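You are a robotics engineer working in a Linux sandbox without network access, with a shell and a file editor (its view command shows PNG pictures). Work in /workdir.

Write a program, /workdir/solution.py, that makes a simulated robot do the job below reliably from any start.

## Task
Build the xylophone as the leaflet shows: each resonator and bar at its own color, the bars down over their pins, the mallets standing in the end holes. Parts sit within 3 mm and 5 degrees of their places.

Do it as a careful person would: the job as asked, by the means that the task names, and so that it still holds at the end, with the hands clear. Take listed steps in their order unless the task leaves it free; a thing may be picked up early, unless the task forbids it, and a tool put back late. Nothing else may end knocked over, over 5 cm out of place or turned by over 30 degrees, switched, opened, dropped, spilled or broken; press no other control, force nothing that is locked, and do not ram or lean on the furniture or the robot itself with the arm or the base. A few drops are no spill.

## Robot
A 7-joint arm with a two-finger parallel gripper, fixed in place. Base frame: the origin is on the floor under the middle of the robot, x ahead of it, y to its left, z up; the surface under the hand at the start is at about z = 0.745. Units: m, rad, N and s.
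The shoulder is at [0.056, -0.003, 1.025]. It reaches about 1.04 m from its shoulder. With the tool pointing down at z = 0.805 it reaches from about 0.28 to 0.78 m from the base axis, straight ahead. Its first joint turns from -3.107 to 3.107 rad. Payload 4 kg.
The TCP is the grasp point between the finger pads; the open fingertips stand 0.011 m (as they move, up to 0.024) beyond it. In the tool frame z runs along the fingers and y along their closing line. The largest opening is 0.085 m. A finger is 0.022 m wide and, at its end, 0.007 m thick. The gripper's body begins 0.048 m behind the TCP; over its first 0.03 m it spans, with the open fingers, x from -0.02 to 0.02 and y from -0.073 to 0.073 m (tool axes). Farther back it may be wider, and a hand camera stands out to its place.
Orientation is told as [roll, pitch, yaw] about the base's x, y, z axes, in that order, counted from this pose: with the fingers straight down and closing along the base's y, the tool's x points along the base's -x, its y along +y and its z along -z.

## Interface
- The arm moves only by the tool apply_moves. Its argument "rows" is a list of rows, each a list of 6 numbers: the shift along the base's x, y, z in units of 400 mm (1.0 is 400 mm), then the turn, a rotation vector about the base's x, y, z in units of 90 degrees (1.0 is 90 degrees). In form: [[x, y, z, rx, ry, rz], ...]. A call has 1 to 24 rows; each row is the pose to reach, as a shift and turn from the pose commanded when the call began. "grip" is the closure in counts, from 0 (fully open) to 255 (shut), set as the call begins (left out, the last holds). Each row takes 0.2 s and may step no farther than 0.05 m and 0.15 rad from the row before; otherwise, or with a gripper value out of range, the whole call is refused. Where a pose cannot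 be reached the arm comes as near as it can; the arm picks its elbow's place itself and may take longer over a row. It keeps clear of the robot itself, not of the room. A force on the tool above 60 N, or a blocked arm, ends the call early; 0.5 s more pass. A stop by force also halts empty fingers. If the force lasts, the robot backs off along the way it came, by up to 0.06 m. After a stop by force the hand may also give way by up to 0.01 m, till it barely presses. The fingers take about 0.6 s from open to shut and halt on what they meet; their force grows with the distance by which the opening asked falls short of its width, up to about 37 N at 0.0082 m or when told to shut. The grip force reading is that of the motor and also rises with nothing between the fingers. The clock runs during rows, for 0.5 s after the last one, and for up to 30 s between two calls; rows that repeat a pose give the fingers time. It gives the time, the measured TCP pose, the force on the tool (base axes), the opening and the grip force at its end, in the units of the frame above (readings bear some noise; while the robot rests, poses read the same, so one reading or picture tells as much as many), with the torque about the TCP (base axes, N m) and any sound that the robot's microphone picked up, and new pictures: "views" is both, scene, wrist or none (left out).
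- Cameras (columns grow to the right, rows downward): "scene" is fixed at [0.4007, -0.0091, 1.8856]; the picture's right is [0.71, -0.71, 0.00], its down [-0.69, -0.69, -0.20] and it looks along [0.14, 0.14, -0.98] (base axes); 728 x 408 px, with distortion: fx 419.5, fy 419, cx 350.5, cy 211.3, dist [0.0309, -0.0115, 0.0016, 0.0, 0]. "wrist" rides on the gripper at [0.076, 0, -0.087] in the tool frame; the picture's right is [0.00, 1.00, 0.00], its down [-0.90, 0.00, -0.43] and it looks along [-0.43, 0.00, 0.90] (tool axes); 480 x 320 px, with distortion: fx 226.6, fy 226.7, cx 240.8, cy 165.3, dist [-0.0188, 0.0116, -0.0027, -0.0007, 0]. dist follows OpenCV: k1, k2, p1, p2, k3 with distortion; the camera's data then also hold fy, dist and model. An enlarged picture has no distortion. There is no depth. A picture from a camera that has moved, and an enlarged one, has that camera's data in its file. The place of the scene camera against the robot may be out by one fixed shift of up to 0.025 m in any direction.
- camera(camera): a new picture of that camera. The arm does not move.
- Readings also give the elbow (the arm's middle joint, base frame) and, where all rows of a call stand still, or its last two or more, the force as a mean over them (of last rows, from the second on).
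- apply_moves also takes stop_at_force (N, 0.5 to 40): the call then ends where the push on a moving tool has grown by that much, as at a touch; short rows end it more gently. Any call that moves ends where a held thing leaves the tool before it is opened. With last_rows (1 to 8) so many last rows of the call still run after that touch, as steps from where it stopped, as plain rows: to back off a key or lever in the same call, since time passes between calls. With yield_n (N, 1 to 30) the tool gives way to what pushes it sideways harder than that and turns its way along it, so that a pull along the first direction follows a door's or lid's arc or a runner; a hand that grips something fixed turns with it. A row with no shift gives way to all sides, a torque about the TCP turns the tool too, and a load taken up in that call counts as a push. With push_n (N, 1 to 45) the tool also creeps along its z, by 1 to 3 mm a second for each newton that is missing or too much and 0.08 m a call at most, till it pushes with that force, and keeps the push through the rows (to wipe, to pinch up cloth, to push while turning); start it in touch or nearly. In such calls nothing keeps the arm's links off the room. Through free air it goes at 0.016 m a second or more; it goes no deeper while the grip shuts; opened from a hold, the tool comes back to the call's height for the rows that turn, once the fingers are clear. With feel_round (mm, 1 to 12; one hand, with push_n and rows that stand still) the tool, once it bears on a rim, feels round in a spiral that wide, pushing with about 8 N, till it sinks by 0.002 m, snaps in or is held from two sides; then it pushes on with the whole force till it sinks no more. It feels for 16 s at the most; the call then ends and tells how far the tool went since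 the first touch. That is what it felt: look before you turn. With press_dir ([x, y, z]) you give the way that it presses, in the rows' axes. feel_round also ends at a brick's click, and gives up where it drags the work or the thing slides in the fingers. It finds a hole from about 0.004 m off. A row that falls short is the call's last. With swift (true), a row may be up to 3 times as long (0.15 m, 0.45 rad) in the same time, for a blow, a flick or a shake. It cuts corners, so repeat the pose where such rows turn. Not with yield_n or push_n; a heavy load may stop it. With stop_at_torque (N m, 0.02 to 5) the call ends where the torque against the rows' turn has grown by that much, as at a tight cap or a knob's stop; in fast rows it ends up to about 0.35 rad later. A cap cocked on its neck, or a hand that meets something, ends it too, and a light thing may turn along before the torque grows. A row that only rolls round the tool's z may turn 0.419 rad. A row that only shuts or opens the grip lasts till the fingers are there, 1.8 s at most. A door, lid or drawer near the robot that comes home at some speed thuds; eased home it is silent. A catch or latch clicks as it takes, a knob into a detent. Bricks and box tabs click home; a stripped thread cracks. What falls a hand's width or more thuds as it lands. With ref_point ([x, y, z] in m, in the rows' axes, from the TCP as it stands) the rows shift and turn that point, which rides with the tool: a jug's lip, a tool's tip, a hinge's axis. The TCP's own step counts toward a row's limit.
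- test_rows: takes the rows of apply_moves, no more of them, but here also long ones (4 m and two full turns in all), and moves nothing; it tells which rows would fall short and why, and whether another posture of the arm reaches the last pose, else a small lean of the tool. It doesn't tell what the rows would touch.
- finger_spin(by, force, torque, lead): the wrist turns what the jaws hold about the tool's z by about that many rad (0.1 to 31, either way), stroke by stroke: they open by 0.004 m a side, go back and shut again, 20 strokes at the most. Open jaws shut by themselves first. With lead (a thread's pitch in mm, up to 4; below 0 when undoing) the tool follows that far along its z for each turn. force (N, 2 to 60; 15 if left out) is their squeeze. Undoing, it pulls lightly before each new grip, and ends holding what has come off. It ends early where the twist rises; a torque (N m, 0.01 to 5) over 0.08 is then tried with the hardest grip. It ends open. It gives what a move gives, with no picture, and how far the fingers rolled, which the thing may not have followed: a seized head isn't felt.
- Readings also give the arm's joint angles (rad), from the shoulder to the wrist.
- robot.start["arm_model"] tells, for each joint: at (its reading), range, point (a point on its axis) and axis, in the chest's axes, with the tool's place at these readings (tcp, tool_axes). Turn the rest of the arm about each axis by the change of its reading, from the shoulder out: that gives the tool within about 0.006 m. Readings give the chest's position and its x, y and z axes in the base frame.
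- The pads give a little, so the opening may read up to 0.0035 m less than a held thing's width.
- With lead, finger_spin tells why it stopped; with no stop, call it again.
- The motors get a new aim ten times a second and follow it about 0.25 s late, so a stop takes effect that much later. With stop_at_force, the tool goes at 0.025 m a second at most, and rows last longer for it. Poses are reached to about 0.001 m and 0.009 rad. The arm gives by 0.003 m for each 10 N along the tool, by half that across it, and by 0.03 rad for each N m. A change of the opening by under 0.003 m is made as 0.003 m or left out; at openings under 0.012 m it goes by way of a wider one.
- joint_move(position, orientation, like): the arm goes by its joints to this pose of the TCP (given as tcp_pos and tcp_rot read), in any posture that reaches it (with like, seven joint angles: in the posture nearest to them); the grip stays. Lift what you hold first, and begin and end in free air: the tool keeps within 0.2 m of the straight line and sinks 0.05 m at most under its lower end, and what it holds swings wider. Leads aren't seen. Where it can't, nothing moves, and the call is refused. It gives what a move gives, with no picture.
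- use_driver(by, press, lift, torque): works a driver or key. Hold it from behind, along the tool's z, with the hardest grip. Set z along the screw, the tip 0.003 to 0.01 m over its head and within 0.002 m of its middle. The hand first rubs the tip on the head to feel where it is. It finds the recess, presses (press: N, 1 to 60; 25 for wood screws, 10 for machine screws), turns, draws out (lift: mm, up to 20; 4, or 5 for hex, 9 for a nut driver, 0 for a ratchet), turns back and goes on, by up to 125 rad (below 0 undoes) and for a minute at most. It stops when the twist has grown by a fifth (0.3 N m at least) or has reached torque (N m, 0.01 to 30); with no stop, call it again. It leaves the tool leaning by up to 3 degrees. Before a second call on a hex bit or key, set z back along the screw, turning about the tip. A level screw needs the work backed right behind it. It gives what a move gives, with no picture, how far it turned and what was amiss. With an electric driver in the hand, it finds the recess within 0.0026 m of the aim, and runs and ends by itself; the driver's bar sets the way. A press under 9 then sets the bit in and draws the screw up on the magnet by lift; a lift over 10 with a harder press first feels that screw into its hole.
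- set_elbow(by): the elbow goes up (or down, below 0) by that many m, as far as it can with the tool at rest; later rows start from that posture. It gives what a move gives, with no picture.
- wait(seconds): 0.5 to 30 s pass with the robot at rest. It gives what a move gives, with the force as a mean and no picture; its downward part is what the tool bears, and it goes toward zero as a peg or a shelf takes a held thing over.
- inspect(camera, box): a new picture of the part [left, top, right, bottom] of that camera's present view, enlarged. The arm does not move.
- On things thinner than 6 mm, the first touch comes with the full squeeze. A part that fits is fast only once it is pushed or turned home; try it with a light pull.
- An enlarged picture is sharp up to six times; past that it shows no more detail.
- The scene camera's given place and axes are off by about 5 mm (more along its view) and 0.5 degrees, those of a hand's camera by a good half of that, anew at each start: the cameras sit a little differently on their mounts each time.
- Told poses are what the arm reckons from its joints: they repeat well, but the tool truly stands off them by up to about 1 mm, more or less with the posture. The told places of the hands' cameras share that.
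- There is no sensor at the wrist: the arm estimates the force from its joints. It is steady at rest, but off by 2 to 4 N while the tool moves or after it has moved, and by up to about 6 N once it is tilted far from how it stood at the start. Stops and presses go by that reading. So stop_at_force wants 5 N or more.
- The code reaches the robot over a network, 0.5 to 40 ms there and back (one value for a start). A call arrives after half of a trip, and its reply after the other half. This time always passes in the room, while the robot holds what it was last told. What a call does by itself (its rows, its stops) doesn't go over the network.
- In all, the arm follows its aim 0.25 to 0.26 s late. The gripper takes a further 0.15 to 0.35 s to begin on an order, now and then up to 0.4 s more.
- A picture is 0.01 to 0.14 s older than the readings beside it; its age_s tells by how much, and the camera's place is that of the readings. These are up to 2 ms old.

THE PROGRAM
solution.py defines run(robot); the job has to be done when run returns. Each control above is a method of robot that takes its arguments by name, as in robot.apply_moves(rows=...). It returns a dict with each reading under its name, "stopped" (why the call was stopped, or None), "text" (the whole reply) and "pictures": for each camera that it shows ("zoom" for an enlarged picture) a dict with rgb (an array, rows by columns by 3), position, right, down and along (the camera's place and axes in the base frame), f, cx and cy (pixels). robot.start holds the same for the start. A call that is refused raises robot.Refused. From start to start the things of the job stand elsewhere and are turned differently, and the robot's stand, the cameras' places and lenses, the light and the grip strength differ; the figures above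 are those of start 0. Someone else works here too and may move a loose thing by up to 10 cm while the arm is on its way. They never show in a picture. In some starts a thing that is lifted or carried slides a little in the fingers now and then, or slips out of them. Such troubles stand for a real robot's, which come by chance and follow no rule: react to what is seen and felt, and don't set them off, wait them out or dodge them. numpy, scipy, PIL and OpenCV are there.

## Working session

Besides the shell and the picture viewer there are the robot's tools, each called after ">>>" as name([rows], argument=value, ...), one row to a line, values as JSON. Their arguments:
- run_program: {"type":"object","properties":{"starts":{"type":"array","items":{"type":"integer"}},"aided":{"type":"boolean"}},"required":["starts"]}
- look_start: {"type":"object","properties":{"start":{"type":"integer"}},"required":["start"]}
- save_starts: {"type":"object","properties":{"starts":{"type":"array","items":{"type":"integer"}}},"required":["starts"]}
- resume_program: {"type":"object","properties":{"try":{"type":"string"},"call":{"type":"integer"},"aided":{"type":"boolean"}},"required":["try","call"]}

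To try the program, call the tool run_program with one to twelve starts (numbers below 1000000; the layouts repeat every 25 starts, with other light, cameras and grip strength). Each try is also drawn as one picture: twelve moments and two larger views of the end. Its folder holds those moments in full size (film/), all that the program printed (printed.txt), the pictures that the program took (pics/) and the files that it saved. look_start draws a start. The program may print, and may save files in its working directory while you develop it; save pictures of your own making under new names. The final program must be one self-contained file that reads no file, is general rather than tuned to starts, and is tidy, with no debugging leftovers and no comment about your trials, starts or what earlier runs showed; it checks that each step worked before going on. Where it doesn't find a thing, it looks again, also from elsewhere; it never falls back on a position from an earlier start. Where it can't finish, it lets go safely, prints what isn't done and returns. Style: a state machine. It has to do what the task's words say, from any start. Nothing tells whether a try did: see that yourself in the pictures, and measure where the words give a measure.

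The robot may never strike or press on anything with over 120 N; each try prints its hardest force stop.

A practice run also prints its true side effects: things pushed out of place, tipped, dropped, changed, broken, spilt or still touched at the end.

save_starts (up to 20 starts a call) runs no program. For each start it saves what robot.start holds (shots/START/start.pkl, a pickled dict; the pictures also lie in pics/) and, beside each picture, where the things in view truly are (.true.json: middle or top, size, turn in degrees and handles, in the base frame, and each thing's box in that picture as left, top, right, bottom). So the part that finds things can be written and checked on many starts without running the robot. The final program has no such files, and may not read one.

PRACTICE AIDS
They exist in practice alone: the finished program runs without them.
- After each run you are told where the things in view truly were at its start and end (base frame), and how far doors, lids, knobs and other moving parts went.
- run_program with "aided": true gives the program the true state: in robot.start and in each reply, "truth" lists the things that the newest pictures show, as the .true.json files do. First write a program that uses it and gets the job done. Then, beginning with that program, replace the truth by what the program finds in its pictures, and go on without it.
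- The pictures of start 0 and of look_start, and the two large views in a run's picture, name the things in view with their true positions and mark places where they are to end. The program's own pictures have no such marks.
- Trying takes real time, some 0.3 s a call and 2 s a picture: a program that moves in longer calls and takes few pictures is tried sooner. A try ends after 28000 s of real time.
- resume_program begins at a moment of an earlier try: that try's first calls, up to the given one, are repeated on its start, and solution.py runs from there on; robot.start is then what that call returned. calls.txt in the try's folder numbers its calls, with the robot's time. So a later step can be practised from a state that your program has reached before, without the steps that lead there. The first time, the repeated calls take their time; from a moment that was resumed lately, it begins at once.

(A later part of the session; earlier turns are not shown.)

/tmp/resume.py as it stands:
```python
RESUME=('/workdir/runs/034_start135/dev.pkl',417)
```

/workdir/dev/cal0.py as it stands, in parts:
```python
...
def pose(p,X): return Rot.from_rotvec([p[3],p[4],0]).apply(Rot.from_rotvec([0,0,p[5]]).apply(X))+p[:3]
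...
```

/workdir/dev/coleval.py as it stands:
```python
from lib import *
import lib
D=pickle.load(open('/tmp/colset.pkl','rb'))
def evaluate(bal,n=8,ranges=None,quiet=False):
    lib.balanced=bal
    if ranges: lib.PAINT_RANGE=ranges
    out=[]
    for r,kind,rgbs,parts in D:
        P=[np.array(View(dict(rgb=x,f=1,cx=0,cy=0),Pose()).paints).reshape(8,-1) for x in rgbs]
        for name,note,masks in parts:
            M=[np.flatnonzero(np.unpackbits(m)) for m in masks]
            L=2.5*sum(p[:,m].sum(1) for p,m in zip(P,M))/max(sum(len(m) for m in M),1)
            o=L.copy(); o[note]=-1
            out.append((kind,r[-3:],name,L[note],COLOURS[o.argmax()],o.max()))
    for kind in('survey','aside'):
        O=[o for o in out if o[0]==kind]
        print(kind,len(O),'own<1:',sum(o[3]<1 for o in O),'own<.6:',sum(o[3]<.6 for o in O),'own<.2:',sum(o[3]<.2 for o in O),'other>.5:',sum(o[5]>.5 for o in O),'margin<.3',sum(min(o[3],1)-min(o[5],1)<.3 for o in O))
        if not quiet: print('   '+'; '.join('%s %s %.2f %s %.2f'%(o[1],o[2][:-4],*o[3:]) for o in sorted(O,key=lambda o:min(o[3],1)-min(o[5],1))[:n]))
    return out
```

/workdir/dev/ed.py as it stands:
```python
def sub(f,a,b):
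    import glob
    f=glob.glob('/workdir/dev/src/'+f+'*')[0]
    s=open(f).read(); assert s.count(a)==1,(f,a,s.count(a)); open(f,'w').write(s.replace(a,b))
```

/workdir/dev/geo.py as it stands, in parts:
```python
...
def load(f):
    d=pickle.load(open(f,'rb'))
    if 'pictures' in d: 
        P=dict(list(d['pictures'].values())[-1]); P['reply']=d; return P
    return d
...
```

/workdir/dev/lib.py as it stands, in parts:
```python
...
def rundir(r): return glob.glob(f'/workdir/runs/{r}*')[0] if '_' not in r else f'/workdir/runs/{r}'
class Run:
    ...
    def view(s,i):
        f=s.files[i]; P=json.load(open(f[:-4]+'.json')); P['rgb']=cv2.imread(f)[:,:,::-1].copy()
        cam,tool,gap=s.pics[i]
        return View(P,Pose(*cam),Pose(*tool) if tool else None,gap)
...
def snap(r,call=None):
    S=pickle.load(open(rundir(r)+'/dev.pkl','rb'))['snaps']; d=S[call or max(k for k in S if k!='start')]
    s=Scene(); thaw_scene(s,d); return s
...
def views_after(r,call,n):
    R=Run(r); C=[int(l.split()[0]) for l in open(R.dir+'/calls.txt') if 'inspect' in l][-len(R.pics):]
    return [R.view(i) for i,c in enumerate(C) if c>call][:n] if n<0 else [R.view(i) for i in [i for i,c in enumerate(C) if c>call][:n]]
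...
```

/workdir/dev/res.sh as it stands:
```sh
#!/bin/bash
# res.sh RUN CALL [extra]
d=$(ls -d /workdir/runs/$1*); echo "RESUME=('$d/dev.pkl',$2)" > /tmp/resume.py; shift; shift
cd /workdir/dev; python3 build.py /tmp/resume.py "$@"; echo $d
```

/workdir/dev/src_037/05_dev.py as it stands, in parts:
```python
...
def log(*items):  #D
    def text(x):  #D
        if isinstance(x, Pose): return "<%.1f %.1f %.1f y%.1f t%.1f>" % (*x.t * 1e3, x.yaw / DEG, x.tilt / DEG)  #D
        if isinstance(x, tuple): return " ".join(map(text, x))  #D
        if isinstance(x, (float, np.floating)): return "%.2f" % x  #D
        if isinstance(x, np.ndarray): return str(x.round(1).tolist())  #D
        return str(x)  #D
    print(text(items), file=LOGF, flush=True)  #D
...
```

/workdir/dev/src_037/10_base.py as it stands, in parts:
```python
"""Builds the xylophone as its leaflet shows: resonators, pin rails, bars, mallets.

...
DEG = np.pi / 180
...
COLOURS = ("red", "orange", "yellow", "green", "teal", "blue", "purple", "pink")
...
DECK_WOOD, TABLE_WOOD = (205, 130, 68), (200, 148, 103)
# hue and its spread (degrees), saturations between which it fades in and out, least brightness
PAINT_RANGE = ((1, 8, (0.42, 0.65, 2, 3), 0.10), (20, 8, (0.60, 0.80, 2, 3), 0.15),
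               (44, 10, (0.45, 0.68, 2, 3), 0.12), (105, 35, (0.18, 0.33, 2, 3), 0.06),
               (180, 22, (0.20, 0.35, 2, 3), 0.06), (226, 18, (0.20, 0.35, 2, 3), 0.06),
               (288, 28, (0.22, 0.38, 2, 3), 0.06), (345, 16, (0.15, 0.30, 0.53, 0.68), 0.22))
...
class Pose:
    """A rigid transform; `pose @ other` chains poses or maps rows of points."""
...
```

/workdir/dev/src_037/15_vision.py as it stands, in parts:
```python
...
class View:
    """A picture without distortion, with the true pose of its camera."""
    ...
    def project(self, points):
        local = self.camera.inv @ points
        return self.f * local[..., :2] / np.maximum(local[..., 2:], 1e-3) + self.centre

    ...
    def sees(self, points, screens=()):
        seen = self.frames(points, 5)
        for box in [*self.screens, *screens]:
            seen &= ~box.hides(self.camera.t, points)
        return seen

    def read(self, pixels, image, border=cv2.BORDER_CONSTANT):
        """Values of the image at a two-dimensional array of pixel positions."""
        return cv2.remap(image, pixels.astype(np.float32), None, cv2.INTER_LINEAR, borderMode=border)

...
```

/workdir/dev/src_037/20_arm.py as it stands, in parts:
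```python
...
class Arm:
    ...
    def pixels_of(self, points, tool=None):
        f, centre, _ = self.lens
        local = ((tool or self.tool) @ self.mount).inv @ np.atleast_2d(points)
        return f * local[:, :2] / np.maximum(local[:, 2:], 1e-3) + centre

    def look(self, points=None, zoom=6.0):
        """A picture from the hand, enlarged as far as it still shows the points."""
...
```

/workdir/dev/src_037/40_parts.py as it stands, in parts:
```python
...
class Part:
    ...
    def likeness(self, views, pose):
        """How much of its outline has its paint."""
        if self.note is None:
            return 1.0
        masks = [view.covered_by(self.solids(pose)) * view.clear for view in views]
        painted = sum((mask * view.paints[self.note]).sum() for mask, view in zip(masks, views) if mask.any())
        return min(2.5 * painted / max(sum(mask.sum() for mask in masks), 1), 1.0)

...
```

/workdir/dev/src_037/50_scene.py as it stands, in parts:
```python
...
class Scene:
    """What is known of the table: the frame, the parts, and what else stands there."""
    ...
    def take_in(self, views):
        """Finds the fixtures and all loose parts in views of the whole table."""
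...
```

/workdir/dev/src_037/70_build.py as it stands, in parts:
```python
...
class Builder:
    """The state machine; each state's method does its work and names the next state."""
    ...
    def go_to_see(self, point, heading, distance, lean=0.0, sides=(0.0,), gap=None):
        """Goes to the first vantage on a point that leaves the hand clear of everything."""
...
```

```bash
cd /workdir/dev; Q=1 python3 - <<'EOF'
from coleval import *
# lining vs wood colours, left and right trays
for r in ('037_start174','033_start147','037_start172','037_start125','033_start134','032_start117'):
    R=Run(r); S=pickle.load(open(R.dir+'/dev.pkl','rb'))['snaps']; ks=sorted(k for k in S if k!='start'); s=snap(r,min(k for k in ks if S[k]['state']=='LOCATE'))
    ksv=[k for k in ks if S[k]['state']=='SURVEY']; V=views_after(r,ksv[0],9)
    def col(P):
        C=[v.read(v.project(P)[None],v.rgb)[0][v.sees(P)] for v in V if v.sees(P).any()]
        return np.median(np.concatenate(C),axis=0)
    for t in sorted(s.trays,key=lambda t:-t.pose.t[1]):
        for side in (-1,1):
            y=side*np.sign(t.pose.R[1,1])
            lin=col(t.pose@np.array([(x,y*.099,.01) for x in np.linspace(-.15,.15,30)])); wood=col(t.pose@np.array([(x,y*.135,0) for x in np.linspace(-.15,-.03,30)]))
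            tw=np.log((wood+2)/TABLE_WOOD); tl=np.log(lin+2)
            print(r[-3:],'y%.2f'%(t.pose.t[1]+side*.11),lin,wood,(tw-tw[1])[[0,2]],(tl-tl[1])[[0,2]])
EOF
```

```text
174 y0.29 [68.5 57.  56.5] [198.  138.5  94. ] [ 0.05 -0.02] [ 0.18 -0.01]
174 y0.51 [72. 54. 47.] [188.5 125.5  77. ] [ 0.1  -0.12] [ 0.28 -0.13]
174 y-0.38 [71. 39. 34.] [163.5  76.   41. ] [ 0.45 -0.23] [ 0.58 -0.13]
174 y-0.16 [82. 54. 43.] [177.5 108.   74. ] [ 0.19 -0.01] [ 0.41 -0.22]
147 y0.14 [69.5 47.  42. ] [189.5 116.   71. ] [ 0.18 -0.12] [ 0.38 -0.11]
147 y0.36 [75. 50. 40.] [185. 109.  63.] [ 0.22 -0.17] [ 0.39 -0.21]
147 y-0.52 [32.5 12.   8. ] [150.  67.  36.] [ 0.49 -0.23] [ 0.9  -0.34]
147 y-0.30 [120.  66.  47.] [169.  94.  61.] [ 0.28 -0.06] [ 0.58 -0.33]
172 y0.14 [75. 65. 66.] [210. 159. 113.] [-0.03  0.03] [0.14 0.01]
172 y0.36 [80. 66. 59.] [202. 145.  92.] [ 0.03 -0.08] [ 0.19 -0.11]
172 y-0.55 [66.  52.  53.5] [189.  124.5  81. ] [ 0.11 -0.06] [0.23 0.03]
172 y-0.33 [59.  50.  53.5] [188. 149. 119.] [-0.07  0.14] [0.16 0.07]
125 y0.28 [69. 59. 57.] [185. 136.  95.] [0.   0.01] [ 0.15 -0.03]
125 y0.50 [69. 53. 46.] [174.  116.5  70.5] [ 0.09 -0.13] [ 0.26 -0.14]
125 y-0.40 [60.5 43.  38.5] [177. 107.  67.] [ 0.19 -0.09] [ 0.33 -0.11]
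125 y-0.18 [53. 42. 43.] [179. 134. 100.] [-0.02  0.07] [0.22 0.02]
134 y0.06 [74. 60. 62.] [194. 142. 103.] [0.01 0.05] [0.2  0.03]
134 y0.28 [73.  57.  52.5] [182. 125.  81.] [ 0.07 -0.06] [ 0.24 -0.08]
134 y-0.60 [63. 42. 40.] [180. 100.  60.] [ 0.28 -0.14] [ 0.39 -0.05]
134 y-0.38 [54. 40. 40.] [173. 120.  88.] [0.06 0.06] [0.29 0.  ]
117 y0.18 [79. 69. 71.] [214. 161. 116.] [-0.02  0.04] [0.13 0.03]
117 y0.40 [80.5 66.  61.5] [198. 142.  92.] [ 0.03 -0.06] [ 0.19 -0.07]
117 y-0.51 [40. 17.  7.] [159.  82.  50.] [ 0.35 -0.12] [ 0.79 -0.75]
117 y-0.29 [54.  35.  34.5] [150.  94.  68.] [0.16 0.05] [ 0.41 -0.01]
```

```bash
cd /workdir/dev; cat > balv.py <<'EOF'
from coleval import *
def make(steps,lining=0.0,hi=(0.7,0,0.2),lo=(-0.15,0,-0.5),start=0.0,prior=.05):
    W=np.array([.84,0,-.55]); A=np.array([.55,0,.84])
    def bal(rgb):
        small = cv2.resize(rgb, (48, 32), interpolation=cv2.INTER_AREA) + 2.0
        light=small.max(axis=2)
        lit = (light > max(0.6 * np.percentile(light, 90), 90)) & (light < 250)
        dim=(light>40)&(light<100)
        tint=np.log(small/np.where(lit[...,None],TABLE_WOOD,(75,63,63))); tint=tint-tint[...,1:2]
        base=lit+lining*(dim&~lit)
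        cast=np.zeros_like(tint)+start*W
        for along,across,blur in steps:
            d=tint-cast
            weight=base*np.exp(-(d@W/along)**2-(d@A/across)**2)
            total, share = (cv2.GaussianBlur(image, (0, 0), blur) for image in (weight[..., None] * tint, weight))
            cast = np.clip((total + prior * cast) / (share[..., None] + prior), lo,hi)
        return np.float32(rgb * np.exp(-cv2.resize(cast, rgb.shape[1::-1])) / 255)
    return bal
EOF
Q=1 python3 - <<'EOF'
from balv import *
for name,b in [('aniso',make([(.5,.2,12),(.3,.1,7),(.2,.07,5)])),
  ('aniso start .2',make([(.5,.2,12),(.3,.1,7),(.2,.07,5)],start=.2)),
  ('lin .5',make([(.5,.2,12),(.3,.1,7),(.2,.07,5)],.5,start=.2)),
  ('lin 1',make([(.5,.2,12),(.3,.1,7),(.2,.07,5)],1,start=.2)),
  ('lin .5 local',make([(.6,.15,8),(.4,.1,5),(.25,.08,3.5)],.5,start=.2)),
  ]:
    print('==',name); evaluate(b,7)
EOF
```

```text
== aniso
survey 540 own<1: 1 own<.6: 0 own<.2: 0 other>.5: 12 margin<.3 1
   174 pink reson 1.22 red 0.71; 101 pink reson 1.11 red 0.65; 120 pink reson 1.48 red 0.62; 144 pink reson 1.18 red 0.59; 139 pink reson 1.06 red 0.57; 141 pink reson 1.17 red 0.56; 125 pink reson 1.44 red 0.54
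aside 453 own<1: 73 own<.6: 37 own<.2: 8 other>.5: 67 margin<.3 64
   118 purple 0.03 pink 1.85; 112 purple 0.05 pink 1.67; 174 yellow reson 0.08 orange 1.13; 147 yellow reson 0.11 orange 1.28; 136 purple 0.15 pink 1.38; 109 yellow reson 0.19 orange 1.19; 128 purple 0.20 pink 1.55
== aniso start .2
survey 540 own<1: 1 own<.6: 0 own<.2: 0 other>.5: 11 margin<.3 0
   174 pink reson 1.22 red 0.69; 101 pink reson 1.12 red 0.64; 120 pink reson 1.49 red 0.61; 144 pink reson 1.18 red 0.58; 139 pink reson 1.06 red 0.56; 141 pink reson 1.18 red 0.54; 125 pink reson 1.45 red 0.53
aside 453 own<1: 69 own<.6: 34 own<.2: 4 other>.5: 73 margin<.3 58
   118 purple 0.07 pink 1.62; 109 yellow reson 0.19 orange 1.12; 141 yellow reson 0.19 orange 1.11; 155 yellow reson 0.22 orange 1.04; 139 yellow reson 0.23 orange 1.07; 172 yellow reson 0.21 orange 0.93; 134 yellow reson 0.25 orange 0.95
== lin .5
survey 540 own<1: 1 own<.6: 0 own<.2: 0 other>.5: 6 margin<.3 0
   120 pink reson 1.55 red 0.57; 101 pink reson 1.16 red 0.57; 144 pink reson 1.21 red 0.55; 174 pink reson 1.23 red 0.52; 139 pink reson 1.09 red 0.51; 134 red reson 1.33 pink 0.50; 144 red reson 1.55 pink 0.50
aside 453 own<1: 58 own<.6: 23 own<.2: 0 other>.5: 57 margin<.3 47
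   141 yellow reson 0.29 orange 0.98; 118 yellow reson 0.31 orange 0.94; 109 yellow reson 0.33 orange 0.95; 139 yellow reson 0.32 orange 0.92; 155 yellow reson 0.34 orange 0.86; 172 yellow reson 0.38 orange 0.89; 103 yellow reson 0.30 orange 0.77
== lin 1
survey 540 own<1: 2 own<.6: 0 own<.2: 0 other>.5: 7 margin<.3 0
   120 pink reson 1.59 red 0.54; 144 pink reson 1.22 red 0.53; 125 red reson 1.52 pink 0.52; 120 red 2.01 pink 0.52; 134 red reson 1.32 pink 0.51; 101 pink reson 1.19 red 0.51; 144 red reson 1.55 pink 0.51
aside 453 own<1: 57 own<.6: 23 own<.2: 0 other>.5: 56 margin<.3 47
   141 yellow reson 0.30 orange 0.98; 118 yellow reson 0.31 orange 0.95; 109 yellow reson 0.34 orange 0.95; 139 yellow reson 0.33 orange 0.92; 103 yellow reson 0.31 orange 0.84; 155 yellow reson 0.35 orange 0.86; 172 yellow reson 0.39 orange 0.90
== lin .5 local
survey 540 own<1: 2 own<.6: 0 own<.2: 0 other>.5: 8 margin<.3 0
   101 pink reson 1.14 red 0.59; 120 pink reson 1.51 red 0.59; 144 pink reson 1.19 red 0.58; 139 pink reson 1.07 red 0.53; 126 pink reson 1.24 red 0.52; 134 red reson 1.32 pink 0.51; 174 pink reson 1.24 red 0.51
aside 453 own<1: 76 own<.6: 30 own<.2: 0 other>.5: 52 margin<.3 42
   141 yellow reson 0.29 orange 0.98; 109 yellow reson 0.32 orange 0.96; 139 yellow reson 0.32 orange 0.92; 118 yellow reson 0.31 orange 0.91; 172 yellow reson 0.37 orange 0.90; 155 yellow reson 0.34 orange 0.84; 125 yellow reson 0.43 orange 0.92
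```

```bash
cd /workdir/dev; Q=1 python3 - <<'EOF'
from balv import *
b=make([(.5,.2,12),(.3,.1,7),(.2,.07,5)],.5,start=.2)
out=evaluate(b,0,quiet=True)
print(sorted([(round(o[3],2),o[0],o[1],o[2]) for o in out if 'yellow res' not in o[2]])[:14])
from collections import defaultdict
H=defaultdict(list)
for r,kind,rgbs,parts in D:
    V=[View(dict(rgb=x,f=1,cx=0,cy=0),Pose()) for x in rgbs]
    for name,note,masks in parts:
        M=[np.flatnonzero(np.unpackbits(m)) for m in masks]
        h,s,v=(np.concatenate([getattr(w,a).ravel()[m] for w,m in zip(V,M)]) for a in('hue','saturation','value'))
        h0=PAINT_RANGE[note][0]; dh=(h-h0+180)%360-180
        ok=(np.abs(dh)<60)&(v>np.percentile(v,55))&(s>.3)
        if note<3: ok&=s>.68
        if ok.sum()>20: H[name,kind].append((np.median(dh[ok])+h0,np.median(s[ok]),np.median(v[ok])))
np.set_printoptions(precision=2)
for k in sorted(H,key=lambda k:(COLOURS.index(k[0].split()[0]),k)):
    a=np.array(H[k]); print('%-24s'%' '.join(k),np.percentile(a[:,0],[0,10,50,90,100]).round(),np.percentile(a[:,1],[0,50,100]),np.percentile(a[:,2],[0,50,100]))
EOF
```

```text
survey 540 own<1: 1 own<.6: 0 own<.2: 0 other>.5: 6 margin<.3 0
aside 453 own<1: 58 own<.6: 23 own<.2: 0 other>.5: 57 margin<.3 47
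[(np.float64(0.35), 'aside', '139', 'purple resonator'), (np.float64(0.49), 'aside', '118', 'purple resonator'), (np.float64(0.53), 'aside', '103', 'orange bar'), (np.float64(0.59), 'aside', '118', 'pink resonator'), (np.float64(0.62), 'aside', '139', 'orange resonator'), (np.float64(0.66), 'aside', '102', 'purple resonator'), (np.float64(0.73), 'aside', '113', 'orange resonator'), (np.float64(0.77), 'aside', '127', 'purple resonator'), (np.float64(0.78), 'aside', '118', 'orange resonator'), (np.float64(0.79), 'aside', '146', 'purple resonator'), (np.float64(0.81), 'aside', '172', 'orange resonator'), (np.float64(0.83), 'aside', '144', 'orange resonator'), (np.float64(0.84), 'aside', '100', 'orange bar'), (np.float64(0.84), 'aside', '135', 'orange resonator')]
red bar aside            [2. 2. 4. 4. 5.] [0.68 0.69 0.71] [0.57 0.72 0.95]
red bar survey           [2. 3. 3. 3. 4.] [0.71 0.74 0.8 ] [0.56 0.68 0.93]
red resonator aside      [2. 3. 3. 5. 5.] [0.87 0.91 0.95] [0.33 0.45 0.7 ]
red resonator survey     [1. 2. 3. 3. 4.] [0.73 0.81 0.9 ] [0.38 0.51 0.66]
orange bar aside         [20. 21. 22. 23. 26.] [0.71 0.75 0.78] [0.66 0.84 1.01]
orange bar survey        [20. 21. 22. 23. 24.] [0.72 0.78 0.84] [0.7  0.86 1.1 ]
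orange resonator aside   [15. 15. 20. 26. 27.] [0.71 0.92 0.97] [0.49 0.68 1.02]
orange resonator survey  [19. 21. 22. 23. 24.] [0.81 0.86 0.94] [0.47 0.68 0.88]
yellow bar aside         [39. 39. 40. 41. 45.] [0.69 0.71 0.79] [0.69 0.83 0.98]
yellow bar survey        [40. 40. 41. 42. 43.] [0.72 0.79 0.88] [0.69 0.84 1.03]
yellow resonator aside   [26. 26. 28. 34. 42.] [0.76 0.95 0.98] [0.45 0.57 0.79]
yellow resonator survey  [40. 41. 42. 44. 44.] [0.73 0.77 0.81] [0.53 0.66 0.85]
green bar aside          [ 93.  97. 101. 103. 108.] [0.4  0.44 0.46] [0.38 0.48 0.63]
green bar survey         [ 97. 103. 106. 111. 115.] [0.4  0.44 0.49] [0.4  0.49 0.66]
green resonator aside    [ 99. 102. 107. 118. 121.] [0.36 0.57 0.69] [0.25 0.41 0.68]
green resonator survey   [ 95. 103. 105. 106. 111.] [0.45 0.53 0.57] [0.28 0.37 0.52]
teal bar aside           [177. 179. 180. 181. 181.] [0.42 0.47 0.52] [0.46 0.56 0.71]
teal bar survey          [174. 176. 178. 179. 180.] [0.43 0.53 0.61] [0.44 0.54 0.72]
teal resonator aside     [180. 181. 183. 185. 186.] [0.38 0.7  0.74] [0.32 0.42 0.77]
teal resonator survey    [176. 179. 181. 183. 185.] [0.48 0.55 0.63] [0.34 0.46 0.61]
blue bar aside           [227. 230. 231. 235. 239.] [0.37 0.49 0.56] [0.44 0.54 0.64]
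blue bar survey          [226. 226. 228. 233. 235.] [0.38 0.48 0.58] [0.42 0.55 0.73]
blue resonator aside     [228. 229. 237. 238. 241.] [0.44 0.51 0.6 ] [0.37 0.5  0.7 ]
blue resonator survey    [222. 223. 224. 224. 225.] [0.39 0.47 0.56] [0.38 0.49 0.63]
purple bar aside         [281. 287. 290. 292. 297.] [0.31 0.44 0.47] [0.42 0.53 0.66]
purple bar survey        [282. 283. 286. 290. 296.] [0.38 0.43 0.48] [0.42 0.5  0.68]
purple resonator aside   [267. 273. 286. 292. 321.] [0.33 0.62 0.65] [0.26 0.33 0.54]
purple resonator survey  [281. 282. 287. 288. 290.] [0.46 0.52 0.61] [0.26 0.37 0.5 ]
pink bar aside           [346. 348. 348. 349. 349.] [0.33 0.43 0.46] [0.73 0.86 0.98]
pink bar survey          [347. 348. 350. 351. 353.] [0.37 0.45 0.47] [0.69 0.86 1.06]
pink resonator aside     [343. 345. 350. 354. 356.] [0.36 0.44 0.6 ] [0.6  0.73 0.98]
pink resonator survey    [345. 347. 350. 352. 354.] [0.39 0.43 0.45] [0.59 0.73 0.94]
```

```bash
cd /workdir/dev; python3 - <<'EOF'
from ed import sub
sub('15','''    """The picture from 0 to 1, rid of the colour that the light casts on the table's wood nearby."""
    small = cv2.resize(rgb, (48, 32), interpolation=cv2.INTER_AREA) + 2.0
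    tint = np.log(small / TABLE_WOOD)
    tint, light = tint - tint[..., 1:2], small.max(axis=2)
    lit = (light > max(0.6 * np.percentile(light, 90), 90)) & (light < 250)
    cast = np.zeros_like(tint)
    for spread, blur in ((0.25, 12), (0.12, 7), (0.08, 5)):
        weight = lit * np.exp(-(((tint - cast) * (1, 1, 1.5) / spread) ** 2).sum(axis=2))
        total, share = (cv2.GaussianBlur(image, (0, 0), blur) for image in (weight[..., None] * tint, weight))
        cast = np.clip((total + 0.05 * cast) / (share[..., None] + 0.05), (-0.15, 0, -0.25), (0.5, 0, 0.2))
''','''    """The picture from 0 to 1, rid of the colour that the light casts on the table and trays nearby.

    Lamps differ far more from warm to cool than from green to magenta.
    """
    warm, magenta = np.array([(0.84, 0, -0.55), (0.55, 0, 0.84)])
    small = cv2.resize(rgb, (48, 32), interpolation=cv2.INTER_AREA) + 2.0
    light = small.max(axis=2)
    wood = (light > max(0.6 * np.percentile(light, 90), 90)) & (light < 250)
    lining = ~wood & (light > 40) & (light < 100)
    tint = np.log(small / np.where(wood[..., None], TABLE_WOOD, TRAY_LINING))
    tint, cast = tint - tint[..., 1:2], 0.2 * warm
    for warmer, greener, blur in ((0.5, 0.2, 12), (0.3, 0.1, 7), (0.2, 0.07, 5)):
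        odd = np.hypot((tint - cast) @ warm / warmer, (tint - cast) @ magenta / greener)
        weight = (wood + lining / 2) * np.exp(-odd ** 2)
        total, share = (cv2.GaussianBlur(image, (0, 0), blur) for image in (weight[..., None] * tint, weight))
        cast = np.clip((total + 0.05 * cast) / (share[..., None] + 0.05), (-0.15, 0, -0.5), (0.7, 0, 0.2))
''')
sub('10','DECK_WOOD, TABLE_WOOD = (205, 130, 68), (200, 148, 103)','DECK_WOOD, TABLE_WOOD, TRAY_LINING = (205, 130, 68), (200, 148, 103), (75, 63, 63)')
sub('10','(44, 10, (0.45','(42, 10, (0.45')
sub('10','(226, 18,','(230, 18,')
sub('10','(288, 28,','(292, 30,')
sub('40','''    def variants(self, pose):
        """Starts for a fit where the pose is known only roughly."""
''','''    def doubts(self, pose):
        """How often a closer look has failed to find it there."""
        return sum(np.linalg.norm(pose.t - place) < 0.01 for place in self.false_places)

    def variants(self, pose):
        """Starts for a fit where the pose is known only roughly."""
''')
sub('50','''            doubts = sum(np.linalg.norm(found.pose.t - place) < 0.01 for place in part.false_places)
''','''            doubts = part.doubts(found.pose)
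''')
sub('70','''        if found.support < 0.45 or (part.likeness([aside], found.pose) < 0.1
                                    and part.likeness([arm.look()], found.pose) < 0.1):
''','''        if found.support < 0.45 or (part.doubts(part.pose) < 2 and part.likeness([aside], found.pose) < 0.1
                                    and part.likeness([arm.look()], found.pose) < 0.1):
''')
EOF
Q=1 python3 - <<'EOF'
from coleval import *
evaluate(balanced,8)
EOF
cat > sv2.py <<'EOF'
from lib import *
runs=[os.path.basename(d) for d in sorted(glob.glob('/workdir/runs/0[3-9]*')) if os.path.exists(d+'/dev.pkl') and ' #0 FIND' in open(d+'/log.txt').readline()]
for r in runs[int(sys.argv[1])::int(sys.argv[2])]:
    S=pickle.load(open(rundir(r)+'/dev.pkl','rb'))['snaps']; ks=sorted(k for k in S if k!='start'); ksv=[k for k in ks if S[k]['state']=='SURVEY']; kl=min(k for k in ks if S[k]['state']=='LOCATE')
    V=views_after(r,ksv[0],9) if ksv else [Run(r).view(i) for i in range(7,16)]
    ref=snap(r,kl); s=Scene(); s.frame=ref.frame; t=time.time(); s.take_in(V); bad=[]
    for p in s.parts:
        d=min([np.linalg.norm(p.pose.t-q.pose.t) for q in ref.parts if q.name==p.name and q.pose],default=9) if p.pose else -1
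        if d<0 or d>.003: bad.append((p.name,round(float(d)*1e3,1)))
    dt=[round(min(np.linalg.norm(a.pose.t-b.pose.t) for b in ref.trays)*1e3) for a in s.trays]
    df=round(np.linalg.norm(s.fixtures[0].pose.t-ref.fixtures[0].pose.t)*1e3)
    print(r[-3:],'%.0fs'%(time.time()-t),bad,dt,df,len(s.racks),(s.bare[:,2]>.045).sum(),(ref.bare[:,2]>.045).sum(),flush=True)
EOF
(Q=1 OMP_NUM_THREADS=1 python3 sv2.py 0 2 > /tmp/a.txt 2>&1 & Q=1 OMP_NUM_THREADS=1 python3 sv2.py 1 2 > /tmp/b.txt 2>&1; wait); cat /tmp/a.txt /tmp/b.txt
```

```text
survey 540 own<1: 1 own<.6: 0 own<.2: 0 other>.5: 6 margin<.3 0
   120 pink reson 1.55 red 0.57; 101 pink reson 1.16 red 0.57; 144 pink reson 1.21 red 0.55; 174 pink reson 1.23 red 0.52; 139 pink reson 1.09 red 0.51; 134 red reson 1.33 pink 0.50; 144 red reson 1.55 pink 0.50; 126 pink reson 1.26 red 0.49
aside 453 own<1: 57 own<.6: 13 own<.2: 0 other>.5: 57 margin<.3 43
   141 yellow reson 0.35 orange 0.98; 109 yellow reson 0.41 orange 0.95; 118 yellow reson 0.41 orange 0.94; 139 yellow reson 0.39 orange 0.92; 155 yellow reson 0.44 orange 0.86; 172 yellow reson 0.50 orange 0.89; 125 yellow reson 0.56 orange 0.91; 103 yellow reson 0.46 orange 0.77
100 31s [] [0, 0] 0 1 2618 2698
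103 31s [] [0, 0] 4 0 2223 2383
107 31s [('purple resonator', 9000.0), ('pink resonator', 9000.0)] [0, 1] 15 0 2470 1899
113 31s [] [0, 0] 18 1 2157 2139
118 31s [] [0, 0] 0 1 2788 2774
131 31s [] [0, 2] 0 0 2247 2267
134 31s [] [0, 0] 0 1 2806 2803
136 31s [] [0, 0] 18 1 3014 3018
140 31s [] [0, 0] 8 1 2536 2527
144 30s [] [0, 0] 0 1 2597 2597
147 31s [] [0, 24] 0 1 2400 2272
149 35s [('pin rail', 170.9)] [2, 4] 4 1 2323 2025
125 30s [] [0, 0] 2 1 2692 2692
127 34s [] [0, 0] 10 1 2476 2477
172 33s [] [0, 0] 2 1 2677 2673
102 32s [] [0, 0] 2 1 2548 2540
106 30s [('yellow resonator', 9000.0), ('purple resonator', 9000.0)] [0, 2] 263 0 2444 2257
112 30s [] [0, 0] 2 1 2151 2189
117 35s [('orange bar', 16.3)] [0, 0] 0 0 2388 2365
120 32s [('orange resonator', 7.0)] [0, 0] 0 0 2286 2288
132 31s [('orange resonator', 7.2)] [0, 3] 2 0 2347 2364
135 31s [] [0, 0] 0 1 2583 2557
139 32s [] [0, 0] 0 1 2393 2406
141 31s [('mallet', 56.5)] [2, 0] 8 1 2518 2289
146 29s [] [0, 0] 0 1 2372 2371
148 31s [] [0, 0] 0 1 2833 2836
155 30s [] [0, 0] 2 1 2612 2586
126 30s [] [0, 0] 4 0 2716 2717
128 34s [] [0, 0] 0 0 2395 2396
174 36s [('red resonator', 4.0), ('pin rail', 5.2)] [0, 1] 102 1 2352 1984
```

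```bash
cd /workdir/dev; ls /workdir/shots/17 /workdir/shots/17/pics; cat > sv3.py <<'EOF'
from lib import *
np.set_printoptions(precision=3)
ims=[]
for r,names in eval(sys.argv[1]):
    S=pickle.load(open(rundir(r)+'/dev.pkl','rb'))['snaps']; ks=sorted(k for k in S if k!='start'); ksv=[k for k in ks if S[k]['state']=='SURVEY']; kl=min(k for k in ks if S[k]['state']=='LOCATE')
    V=views_after(r,ksv[0],9) if ksv else [Run(r).view(i) for i in range(7,16)]
    ref=snap(r,kl); s=Scene(); s.frame=ref.frame; s.take_in(V)
    T=[t for f in glob.glob('/workdir/shots/%d/**/*.true.json'%(int(r[-3:])%25),recursive=True) for t in (lambda j:j if isinstance(j,list) else j['things'])(json.load(open(f)))]
    for name in names:
        if name=='leaflet':
            print(r,name,[(x.fixtures[0].pose.t,round(x.fixtures[0].pose.yaw/DEG)) for x in (s,ref)],[t for t in T if 'leaf' in t['name']][:1]); continue
        print(r,name,'new',[p.pose.t for p in s.parts if p.name==name],'old',[p.pose.t for p in ref.parts if p.name==name],'true',[t.get('middle') for t in T if t['name'].replace('xylophone ','')==name][:2])
EOF
Q=1 python3 sv3.py "[('032_start117',['orange bar']),('032_start120',['orange resonator']),('033_start141',['mallet']),('037_start174',['leaflet','pin rail']),('031_start106',['leaflet'])]"
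```

```text
/workdir/shots/17:
pics
start.pkl

/workdir/shots/17/pics:
000_scene.json
000_scene.png
000_scene.true.json
000_wrist.json
000_wrist.png
000_wrist.true.json
032_start117 orange bar new [array([0.606, 0.279, 0.762])] old [array([0.606, 0.295, 0.761])] true [None, None]
032_start120 orange resonator new [array([ 0.407, -0.256,  0.823])] old [array([ 0.407, -0.254,  0.817])] true [None, None]
033_start141 mallet new [array([ 0.625, -0.314,  0.934]), array([ 0.625, -0.257,  0.935])] old [array([ 0.625, -0.314,  0.935]), array([ 0.984, -0.329,  0.876])] true []
037_start174 leaflet [(array([1.002, 0.282, 0.863]), -86), (array([1.091, 0.331, 0.863]), -84)] []
037_start174 pin rail new [array([ 0.506, -0.32 ,  0.771]), array([ 0.642, -0.421,  0.753])] old [array([ 0.507, -0.32 ,  0.771]), array([ 0.639, -0.419,  0.749])] true []
031_start106 leaflet [(array([0.875, 0.221, 0.863]), -93), (array([1.134, 0.269, 0.863]), -91)] []
```

```bash
cd /workdir/dev; head -c 700 /workdir/shots/17/pics/000_scene.true.json; echo; python3 - <<'EOF'
import json,glob
for n,name in ((17,'orange xylophone bar'),(20,'orange resonator'),(7,'orange resonator')):
    for f in glob.glob(f'/workdir/shots/{n}/pics/*.true.json'):
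        j=json.load(open(f)); j=j if isinstance(j,list) else j['things']
        print(n,[{k:v for k,v in t.items() if k not in('box',)} for t in j if t['name']==name])
EOF
grep -A3 "LOCATE orange bar" /workdir/runs/032_start117/log.txt | head -5;  grep -A3 "LOCATE orange res" /workdir/runs/032_start120/log.txt | head -5
```

```text
{"time_s": 0.0, "things": [{"name": "xylophone frame", "centre": [0.566, -0.058, 0.793], "size": [0.39, 0.132, 0.097], "yaw": -96.0, "tilt": 0, "foot_top_z": [0.745, 0.842], "box": [294, 121, 431, 226]}, {"name": "red resonator", "centre": [0.486, -0.372, 0.795], "size": [0.033, 0.031, 0.08], "yaw": -87.0, "tilt": 0, "foot_top_z": [0.755, 0.835], "box": [456, 124, 474, 142]}, {"name": "red xylophone bar", "centre": [0.479, 0.292, 0.761], "size": [0.026, 0.18, 0.013], "yaw": -2.0, "tilt": 0, "foot_top_z": [0.755, 0.768], "box": [251, 246, 310, 288]}, {"name": "orange resonator", "centre": [0.432, -0.264, 0.781], "size": [0.033, 0.031, 0.071], "yaw": 66.0, "tilt": 0, "foot_top_z": [0.745, 0.81
17 [{'name': 'orange xylophone bar', 'centre': [0.605, 0.279, 0.761], 'size': [0.026, 0.17, 0.013], 'yaw': -2.0, 'tilt': 0, 'foot_top_z': [0.755, 0.768]}]
17 [{'name': 'orange xylophone bar', 'centre': [0.605, 0.279, 0.761], 'size': [0.026, 0.17, 0.013], 'yaw': -2.0, 'tilt': 0, 'foot_top_z': [0.755, 0.768]}]
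20 [{'name': 'orange resonator', 'centre': [0.406, -0.254, 0.781], 'size': [0.033, 0.031, 0.071], 'yaw': -122.0, 'tilt': 0, 'foot_top_z': [0.745, 0.816]}]
20 [{'name': 'orange resonator', 'centre': [0.406, -0.254, 0.781], 'size': [0.033, 0.031, 0.071], 'yaw': -122.0, 'tilt': 0, 'foot_top_z': [0.745, 0.816]}]
7 [{'name': 'orange resonator', 'centre': [0.472, -0.206, 0.781], 'size': [0.033, 0.031, 0.071], 'yaw': -16.0, 'tilt': 0, 'foot_top_z': [0.745, 0.816]}]
7 [{'name': 'orange resonator', 'centre': [0.472, -0.206, 0.781], 'size': [0.033, 0.031, 0.071], 'yaw': -16.0, 'tilt': 0, 'foot_top_z': [0.745, 0.816]}]
427 #232 LOCATE orange bar
  aside 0.63 81 <4.0 0.9 -0.6 y0.1 t0.8>
  plan 4.96 <0.0 0.0 24.4 y0.0 t180.0> seat tool <606.9 291.3 835.2 y-92.2 t180.0> -92.21
  above 0.57 0.51 74 <0.0 -0.5 0.7 y-0.1 t0.0> <606.4 291.3 761.5 y-92.3 t0.0>
117 #51 LOCATE orange resonator
  aside 0.93 74 <-0.3 -0.5 -0.7 y-0.0 t0.6>
  plan 0.62 <-0.0 -0.0 14.3 y0.0 t180.0> seat tool <406.5 -254.0 880.9 y-30.0 t180.0> -30.00
  above 0.90 0.92 74 <-0.5 0.1 -0.6 y0.0 t0.1> <406.0 -253.8 816.0 y0.0 t0.1>
```

```bash
cd /workdir/dev; grep -n "LOCATE mallet\|CHECK mallet\|REVIEW mallet\|PARK" /workdir/runs/037_start172/log.txt; grep -A8 "MOUNT mallet" /workdir/runs/037_start172/log.txt | cut -c1-150; cat build.py; cat > /tmp/truthend.py <<'EOF'
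_park = Builder.park
def park(self):
    arm, scene = self.arm, self.scene
    for side in (-1, 1):
        spot = scene.frame @ np.array([side * 0.18, 0, 0.06])
        self.go_to_see(spot, scene.frame.yaw + 90 * DEG, 0.30, 25 * DEG, gap=0.085)
        size = arm.lens[2]
        px = arm.pixels_of(spot)[0]
        r = arm.robot.inspect(camera="wrist", box=[int(px[0] - 45), int(px[1] - 30), int(px[0] + 45), int(px[1] + 30)])
        T = r.get("truth") or []
        if isinstance(T, dict): T = T.get("things", T)
        for t in T:
            if any(w in t["name"] for w in ("mallet", "rail", "frame")): print({k: v for k, v in t.items() if k != "box"})
    return _park(self)
Builder.park = park
EOF
```

```text
368:595 #341 LOCATE mallet
382:632 #358 CHECK mallet
386:632 #359 LOCATE mallet
400:657 #374 CHECK mallet
404:657 #375 REVIEW mallet
408:661 #379 PARK None
614 #349 MOUNT mallet
  frame 0.80 34 <-0.6 0.3 -0.1 y0.0 t0.0>
  held 0.88 76 [-0.1, 0.3, -0.0] [0.3, -0.5, -0.1]
  frame 0.69 24 <0.2 -0.2 -0.0 y0.0 t0.0>
  held 0.92 76 [-0.2, 0.1, -0.0] [0.0, -0.4, -0.0]
    line [1.5, -0.1, -0.6] [-0.7, -5.2, 0.0]
    line [0.4, -0.4, 0.3] [-0.7, -5.2, 0.0]
  lowered [3.0, 0.1, 1.4] [-0.7, -5.2, 0.0] [0.8, 2.5, 2.5] 24.80
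632 #358 CHECK mallet
--
644 #366 MOUNT mallet
  frame 0.84 47 <-0.3 0.2 -0.1 y-0.0 t0.0>
  held 0.96 70 [-0.5, 0.1, 0.7] [0.3, 0.2, 0.1]
  frame 0.72 43 <-0.1 0.4 -0.0 y0.0 t0.0>
  held 0.97 70 [-0.4, 0.0, 0.4] [-0.0, -0.1, -0.0]
    line [-0.3, -0.5, 0.1] [-0.1, 1.3, 0.0]
    line [-0.1, 0.4, -0.4] [-0.1, 1.3, 0.0]
  lowered [3.0, -0.5, 0.4] [-0.1, 1.3, 0.0] [-0.6, 2.3, 1.2] 24.80
657 #374 CHECK mallet
import glob,sys,re
final=len(sys.argv)>1 and sys.argv[1]=='final'
files=sorted(glob.glob('/workdir/dev/src/[0-9]*.py'))
dev=files.pop(0)
text=''.join(open(f).read() for f in files)
if final:
    out=[]
    for l in text.split('\n'):
        if l.endswith('#DD'): out.append(l[4:-5])
        elif not l.endswith('#D'): out.append(l)
    text='\n'.join(out)
else:
    text=text.replace('\nMM = 1e-3','\n'+open(dev).read()+'MM = 1e-3',1)
    for extra in sys.argv[1:]: text+='\n'+open(extra).read()
compile(text,'solution.py','exec')
open('/workdir/solution.py','w').write(text); print(len(text.split('\n')),'lines')
```

```bash
cd /workdir/dev; python3 - <<'EOF'
s=open('/tmp/truthend.py').read()
open('/workdir/dev/truthend.py','w').write(s)
EOF
./res.sh 037_start172 341 /workdir/dev/truthend.py
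```

```text
2342 lines
/workdir/runs/037_start172
```

>>> resume_program(try="037_start172", call=341, aided=true)

```text
start 172: the program ran to its end; ended at 667 s after 43 calls; force stops 0; side effects: none; picture: runs/038_start172/film.png
truly, at the start (base frame, m): xylophone frame middle [0.629, -0.095, 0.793], turned -93.0 degrees; red resonator middle [0.536, -0.413, 0.795], turned -90.0 degrees; red xylophone bar middle [0.524, 0.25, 0.761], turned 1.0 degrees; orange resonator middle [0.478, -0.357, 0.791], turned -90.0 degrees; orange xylophone bar middle [0.651, 0.244, 0.761], turned 1.0 degrees; yellow resonator middle [0.594, -0.413, 0.787], turned -90.0 degrees; yellow xylophone bar middle [0.396, 0.177, 0.761], turned -178.0 degrees; green resonator middle [0.42, -0.357, 0.785], turned -90.0 degrees; green xylophone bar middle [0.608, 0.251, 0.761], turned 1.0 degrees; teal resonator middle [0.478, -0.413, 0.781], turned -90.0 degrees; teal xylophone bar middle [0.483, 0.241, 0.761], turned 1.0 degrees; blue resonator middle [0.594, -0.357, 0.778], turned -90.0 degrees; blue xylophone bar middle [0.692, 0.253, 0.761], turned 1.0 degrees; purple resonator middle [0.42, -0.413, 0.776], turned -90.0 degrees; purple xylophone bar middle [0.567, 0.242, 0.761], turned 1.0 degrees; pink resonator middle [0.536, -0.357, 0.774], turned -90.0 degrees
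truly, at the end (base frame, m): xylophone frame middle [0.629, -0.095, 0.793], turned -93.0 degrees; red resonator middle [0.638, 0.045, 0.801], turned -33.0 degrees; red xylophone bar middle [0.639, 0.045, 0.853], turned -93.0 degrees; orange resonator middle [0.635, 0.006, 0.805], turned 12.0 degrees; orange xylophone bar middle [0.635, 0.004, 0.853], turned -93.0 degrees; yellow xylophone bar middle [0.633, -0.035, 0.853], turned -93.0 degrees; green xylophone bar middle [0.631, -0.075, 0.853], turned -93.0 degrees; teal xylophone bar middle [0.629, -0.115, 0.853], turned -93.0 degrees; blue xylophone bar middle [0.627, -0.155, 0.853], turned -93.0 degrees; purple resonator middle [0.624, -0.195, 0.82], turned -108.0 degrees; purple xylophone bar middle [0.623, -0.195, 0.853], turned -93.0 degrees; pink resonator middle [0.621, -0.235, 0.821], turned -124.0 degrees; pink xylophone bar middle [0.621, -0.235, 0.853], turned -93.0 degrees; pin rail middle [0.587, -0.093, 0.848], turned -93.0 degrees; xylophone mallet middle [0.616, -0.276, 0.891], turned -93.0 degrees; pin rail middle [0.672, -0.097, 0.848], turned -93.0 degrees
{'name': 'xylophone frame', 'centre': [0.629, -0.095, 0.793], 'size': [0.39, 0.132, 0.097], 'yaw': -93.0, 'tilt': 0, 'foot_top_z': [0.745, 0.842]}
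{'name': 'xylophone frame', 'centre': [0.629, -0.095, 0.793], 'size': [0.39, 0.132, 0.097], 'yaw': -93.0, 'tilt': 0, 'foot_top_z': [0.745, 0.842]}
The xylophone is built.
```

```bash
cd /workdir/runs; for d in 02[0-9]* 03*; do [ -f $d/log.txt ] && awk -v d=$d '/MOUNT mallet/{m=1} m&&/lowered/{l=$0} /CHECK mallet/{c=1} c&&/check/{print d, l, "|", $0; c=0; m=0}' $d/log.txt; done | sed 's/lowered//; s/check//; s/_start/ /' | tr -s ' ' | cut -c1-140
```

```text
024 5 [0.2, 0.3, -0.8] [-2.2, -0.6, -0.0] [0.7, 0.2, 1.3] 24.80 | 0.47 60 <-0.3 -1.6 4.4 y-0.0 t0.3>
025 5 [0.3, -0.3, -0.9] [1.0, 0.8, 0.0] [1.0, -0.3, 0.8] 24.80 | 0.98 54 <3.2 5.7 -1.0 y-0.0 t2.4>
025 5 [0.2, -0.4, -0.5] [2.2, 0.5, 0.0] [0.8, -0.9, 3.1] 24.80 | 1.00 54 <-0.2 7.2 -0.8 y0.0 t2.5>
026 5 [-0.7, 1.1, -0.7] [0.0, -1.3, 2.7] | 1.00 56 <-4.5 7.7 -1.5 y0.0 t3.2>
026 5 [1.3, 2.1, -0.6] [0.1, -1.1, 3.2] | 0.98 54 <8.2 -2.1 -1.0 y0.0 t2.7>
027 5 [-0.1, 3.1, -1.3] [1.0, -0.2, 2.9] | 0.98 54 <4.1 -1.9 -1.4 y0.0 t1.4>
027 5 [0.5, 1.9, -0.7] [1.9, 0.0, 5.4] | 0.80 54 <-5.7 -0.6 1.0 y-0.0 t1.5>
028 101 [3.0, 0.3, 0.4] [-1.9, -0.3, -0.0] [-0.7, 0.6, 2.3] 24.80 | 1.00 54 <4.7 -1.0 -0.4 y0.0 t1.6>
028 101 [3.3, 0.7, 0.3] [-1.8, 1.1, -0.0] [0.5, 1.6, 4.4] 24.80 | 0.96 54 <7.8 -5.3 0.1 y0.0 t3.2>
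028 104 [2.6, -0.0, -0.4] [-3.7, -0.7, 0.0] [0.8, 1.0, 0.2] 24.80 | 1.00 48 <3.4 -1.1 -0.3 y0.0 t1.2>
028 108 [3.7, 0.5, 1.2] [3.3, 1.2, 0.0] [0.2, -2.6, 4.6] 24.80 | 1.00 46 <-7.7 -6.6 0.4 y-0.0 t3.4>
028 108 [2.2, 0.3, 1.0] [-0.2, -1.3, -0.0] [0.0, -0.1, 2.1] 24.80 | 1.00 54 <3.7 -1.2 0.6 y0.0 t1.3>
030 104 [3.5, 0.5, 1.2] [0.4, 0.7, 0.0] [2.4, 1.0, 4.2] 24.80 | 0.92 50 <3.2 5.5 -0.2 y-0.0 t2.6>
031 112 [3.6, 0.1, 1.7] [1.8, 1.8, 0.0] [-0.2, 0.3, 4.8] 24.80 | 1.00 58 <2.1 0.8 0.1 y-0.0 t0.2>
031 112 [4.0, -0.3, 1.8] [0.8, -2.1, 0.0] [0.6, -0.8, 3.6] 24.80 | 0.97 50 <4.5 -0.3 0.9 y0.0 t1.3>
032 117 [3.2, -0.2, 0.1] [-2.7, -1.5, 0.0] [0.1, -0.6, 1.7] 24.70 | 1.00 56 <6.9 5.4 -0.1 y-0.0 t3.3>
032 118 [3.4, 0.5, 0.7] [-0.6, 2.8, 0.0] [-0.3, -1.4, 5.0] 24.80 | 1.00 56 <3.5 3.7 -0.5 y-0.0 t1.7>
032 118 [2.8, -0.3, -0.6] [-2.6, -1.4, 0.0] [0.7, -0.4, -0.2] 24.80 | 1.00 48 <4.0 -1.6 -0.8 y0.0 t1.3>
032 120 [2.9, 0.7, 1.0] [-1.6, 2.3, -0.0] [-0.2, -0.5, 3.0] 24.80 | 1.00 48 <5.0 -0.4 0.3 y0.0 t1.4>
032 120 [3.1, 0.3, 1.0] [-2.2, 3.0, 0.0] [-0.4, -0.7, 3.7] 24.80 | 1.00 58 <5.0 -0.6 0.4 y0.0 t1.3>
032 131 [3.5, 0.5, -1.0] [4.3, -3.0, -0.0] [-0.5, -1.5, 1.6] 24.80 | 1.00 54 <6.7 0.3 -0.4 y-0.0 t3.2>
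032 131 [2.9, 0.3, -0.1] [2.3, -4.0, -0.0] [-0.3, -0.4, 1.2] 24.80 | 0.99 54 <5.2 1.0 -0.5 y-0.0 t1.2>
033 134 [2.5, 0.5, 0.1] [0.5, -4.0, 0.0] [-1.0, -0.4, 3.1] 24.80 | 0.98 58 <6.2 2.4 -1.4 y-0.0 t1.7>
033 134 [4.6, -0.4, 1.1] [2.5, 1.2, 0.0] [0.1, 1.0, 2.8] 24.80 | 0.93 60 <4.4 7.2 0.7 y-0.0 t3.0>
033 136 [3.1, 0.4, 0.5] [-1.7, 0.5, 0.0] [-1.4, -0.9, 1.8] 24.80 | 0.96 54 <5.3 3.5 -0.3 y-0.0 t1.8>
033 136 [2.9, -0.0, 0.4] [-2.6, 0.5, 0.0] [0.5, -0.7, 1.3] 24.80 | 1.00 50 <2.1 -0.6 -0.1 y0.0 t0.2>
033 140 [2.4, -0.5, -0.2] [-0.7, -0.3, -0.0] [2.1, 1.5, 1.9] 24.80 | 0.98 49 <-5.4 5.8 -0.4 y0.1 t2.9>
033 140 [3.2, 0.0, 0.7] [-1.9, 1.4, 0.0] [3.5, 2.3, 1.4] 24.80 | 0.98 46 <-9.2 -0.9 -0.1 y-0.0 t3.3>
033 141 [3.5, -0.3, 0.3] [2.0, 1.3, -0.0] [-0.4, 1.5, 2.4] 24.80 | 1.00 54 <6.2 2.0 -0.7 y-0.0 t1.9>
033 141 [3.8, -0.1, 1.4] [-2.1, 3.0, 0.0] [0.2, -1.1, 4.6] 24.80 | 0.98 56 <5.7 -3.6 0.2 y0.0 t2.0>
033 144 [3.1, -0.4, 0.1] [-1.4, -1.5, -0.0] [0.6, 1.1, 2.0] 25.00 | 1.00 56 <5.2 -0.9 -0.8 y0.0 t1.5>
033 144 [3.0, -0.4, 0.7] [2.1, -2.1, 0.0] [0.3, 0.4, 3.0] 25.00 | 1.00 56 <3.8 0.6 0.2 y0.0 t1.3>
033 146 [3.2, 0.1, 0.2] [-0.2, 1.9, 0.0] [0.0, -0.4, 3.1] 24.90 | 0.99 50 <-5.4 6.1 -0.1 y0.1 t2.9>
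033 146 [3.3, -0.3, 1.8] [3.4, -0.5, 0.0] [-0.8, 2.8, 5.3] 24.90 | 1.00 56 <8.0 -1.6 -0.5 y0.0 t2.7>
033 148 [3.1, 0.7, -0.3] [1.2, 0.7, 0.0] [-1.4, 0.5, 2.1] 24.80 | 1.00 48 <-5.7 1.5 0.2 y0.0 t1.5>
033 148 [2.8, 0.4, 0.8] [-0.7, -1.0, -0.0] [-1.4, -1.7, 2.7] 24.80 | 1.00 52 <3.1 3.1 0.7 y-0.0 t1.5>
033 155 [3.0, -0.4, -0.4] [-0.9, -0.5, 0.0] [1.0, 0.0, 0.8] 25.00 | 1.00 54 <3.5 -0.6 -1.3 y0.0 t1.6>
033 155 [2.1, 0.1, 0.3] [0.5, -1.3, 0.0] [1.6, 0.0, 2.8] 25.00 | 0.98 48 <-10.9 0.9 0.4 y0.0 t3.3>
035 139 [3.1, 0.3, -0.1] [-3.8, 3.0, -0.0] [0.8, -0.1, 1.6] 24.70 | 0.98 46 <6.3 0.0 -0.2 y0.0 t2.8>
035 139 [3.5, 0.4, 0.0] [-1.6, -2.4, -0.0] [0.7, -0.5, 1.6] 24.70 | 0.96 50 <3.9 -0.5 -0.1 y0.0 t1.4>
036 135 [3.4, -0.0, 1.0] [-2.0, 2.6, 0.0] [0.7, 0.1, 4.8] 24.80 | 1.00 54 <-0.6 -0.5 0.7 y0.0 t0.2>
036 135 [2.7, 0.1, 0.7] [0.1, 1.2, -0.0] [0.8, -0.1, 4.1] 24.80 | 1.00 48 <5.1 -0.2 -0.2 y0.0 t1.5>
037 125 [3.4, -0.1, 0.9] [-1.4, 0.5, -0.0] [-0.5, -0.3, 3.6] 24.80 | 1.00 54 <2.5 0.1 -1.3 y-0.0 t0.0>
037 125 [4.0, -0.1, 0.9] [0.5, 1.6, -0.0] [0.0, -0.2, 3.6] 24.80 | 0.97 56 <3.8 6.7 0.1 y-0.0 t2.7>
037 126 [2.5, -0.4, -0.3] [-0.0, 0.4, 0.0] [0.9, 0.6, 1.3] 24.90 | 1.00 54 <4.3 -0.8 -1.0 y0.0 t1.3>
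037 126 [2.7, 0.2, -0.5] [3.2, -1.5, 0.0] [2.7, -0.6, 0.2] 24.90 | 0.99 54 <5.2 1.4 -0.6 y-0.0 t1.3>
037 127 [3.0, 0.2, 0.2] [-4.3, -0.8, -0.0] [-0.3, 1.1, 2.8] 24.80 | 1.00 48 <5.2 -3.4 -0.3 y0.0 t1.9>
037 127 [3.3, -0.6, 1.6] [-3.6, 1.3, -0.0] [1.6, 0.6, 5.0] 24.80 | 0.98 57 <2.1 -1.8 -0.1 y-0.0 t0.3>
037 128 [2.6, 0.8, 0.4] [0.1, 0.6, 0.0] [-1.4, -0.8, 3.9] 24.80 | 0.96 56 <2.0 -6.5 -1.0 y0.0 t2.3>
037 128 [3.7, 0.5, 0.7] [3.3, -1.0, -0.0] [-1.9, 0.3, 3.0] 24.80 | 1.00 56 <3.9 1.2 0.1 y-0.0 t1.3>
037 172 [3.0, 0.1, 1.4] [-0.7, -5.2, 0.0] [0.8, 2.5, 2.5] 24.80 | 0.97 58 <6.3 3.5 -1.0 y-0.0 t1.8>
037 172 [3.0, -0.5, 0.4] [-0.1, 1.3, 0.0] [-0.6, 2.3, 1.2] 24.80 | 1.00 44 <-10.5 1.2 0.3 y0.0 t3.4>
038 172 [2.5, 0.6, -0.5] [-2.6, -1.6, -0.0] [-0.8, 3.4, -2.7] 24.80 | 1.00 48 <4.4 -6.5 -0.7 y0.0 t2.6>
038 172 [3.3, -0.4, 0.3] [-0.1, 1.6, 0.0] [-1.6, 3.9, -0.4] 24.80 | 1.00 54 <-2.3 -5.5 0.1 y-0.0 t1.8>
```

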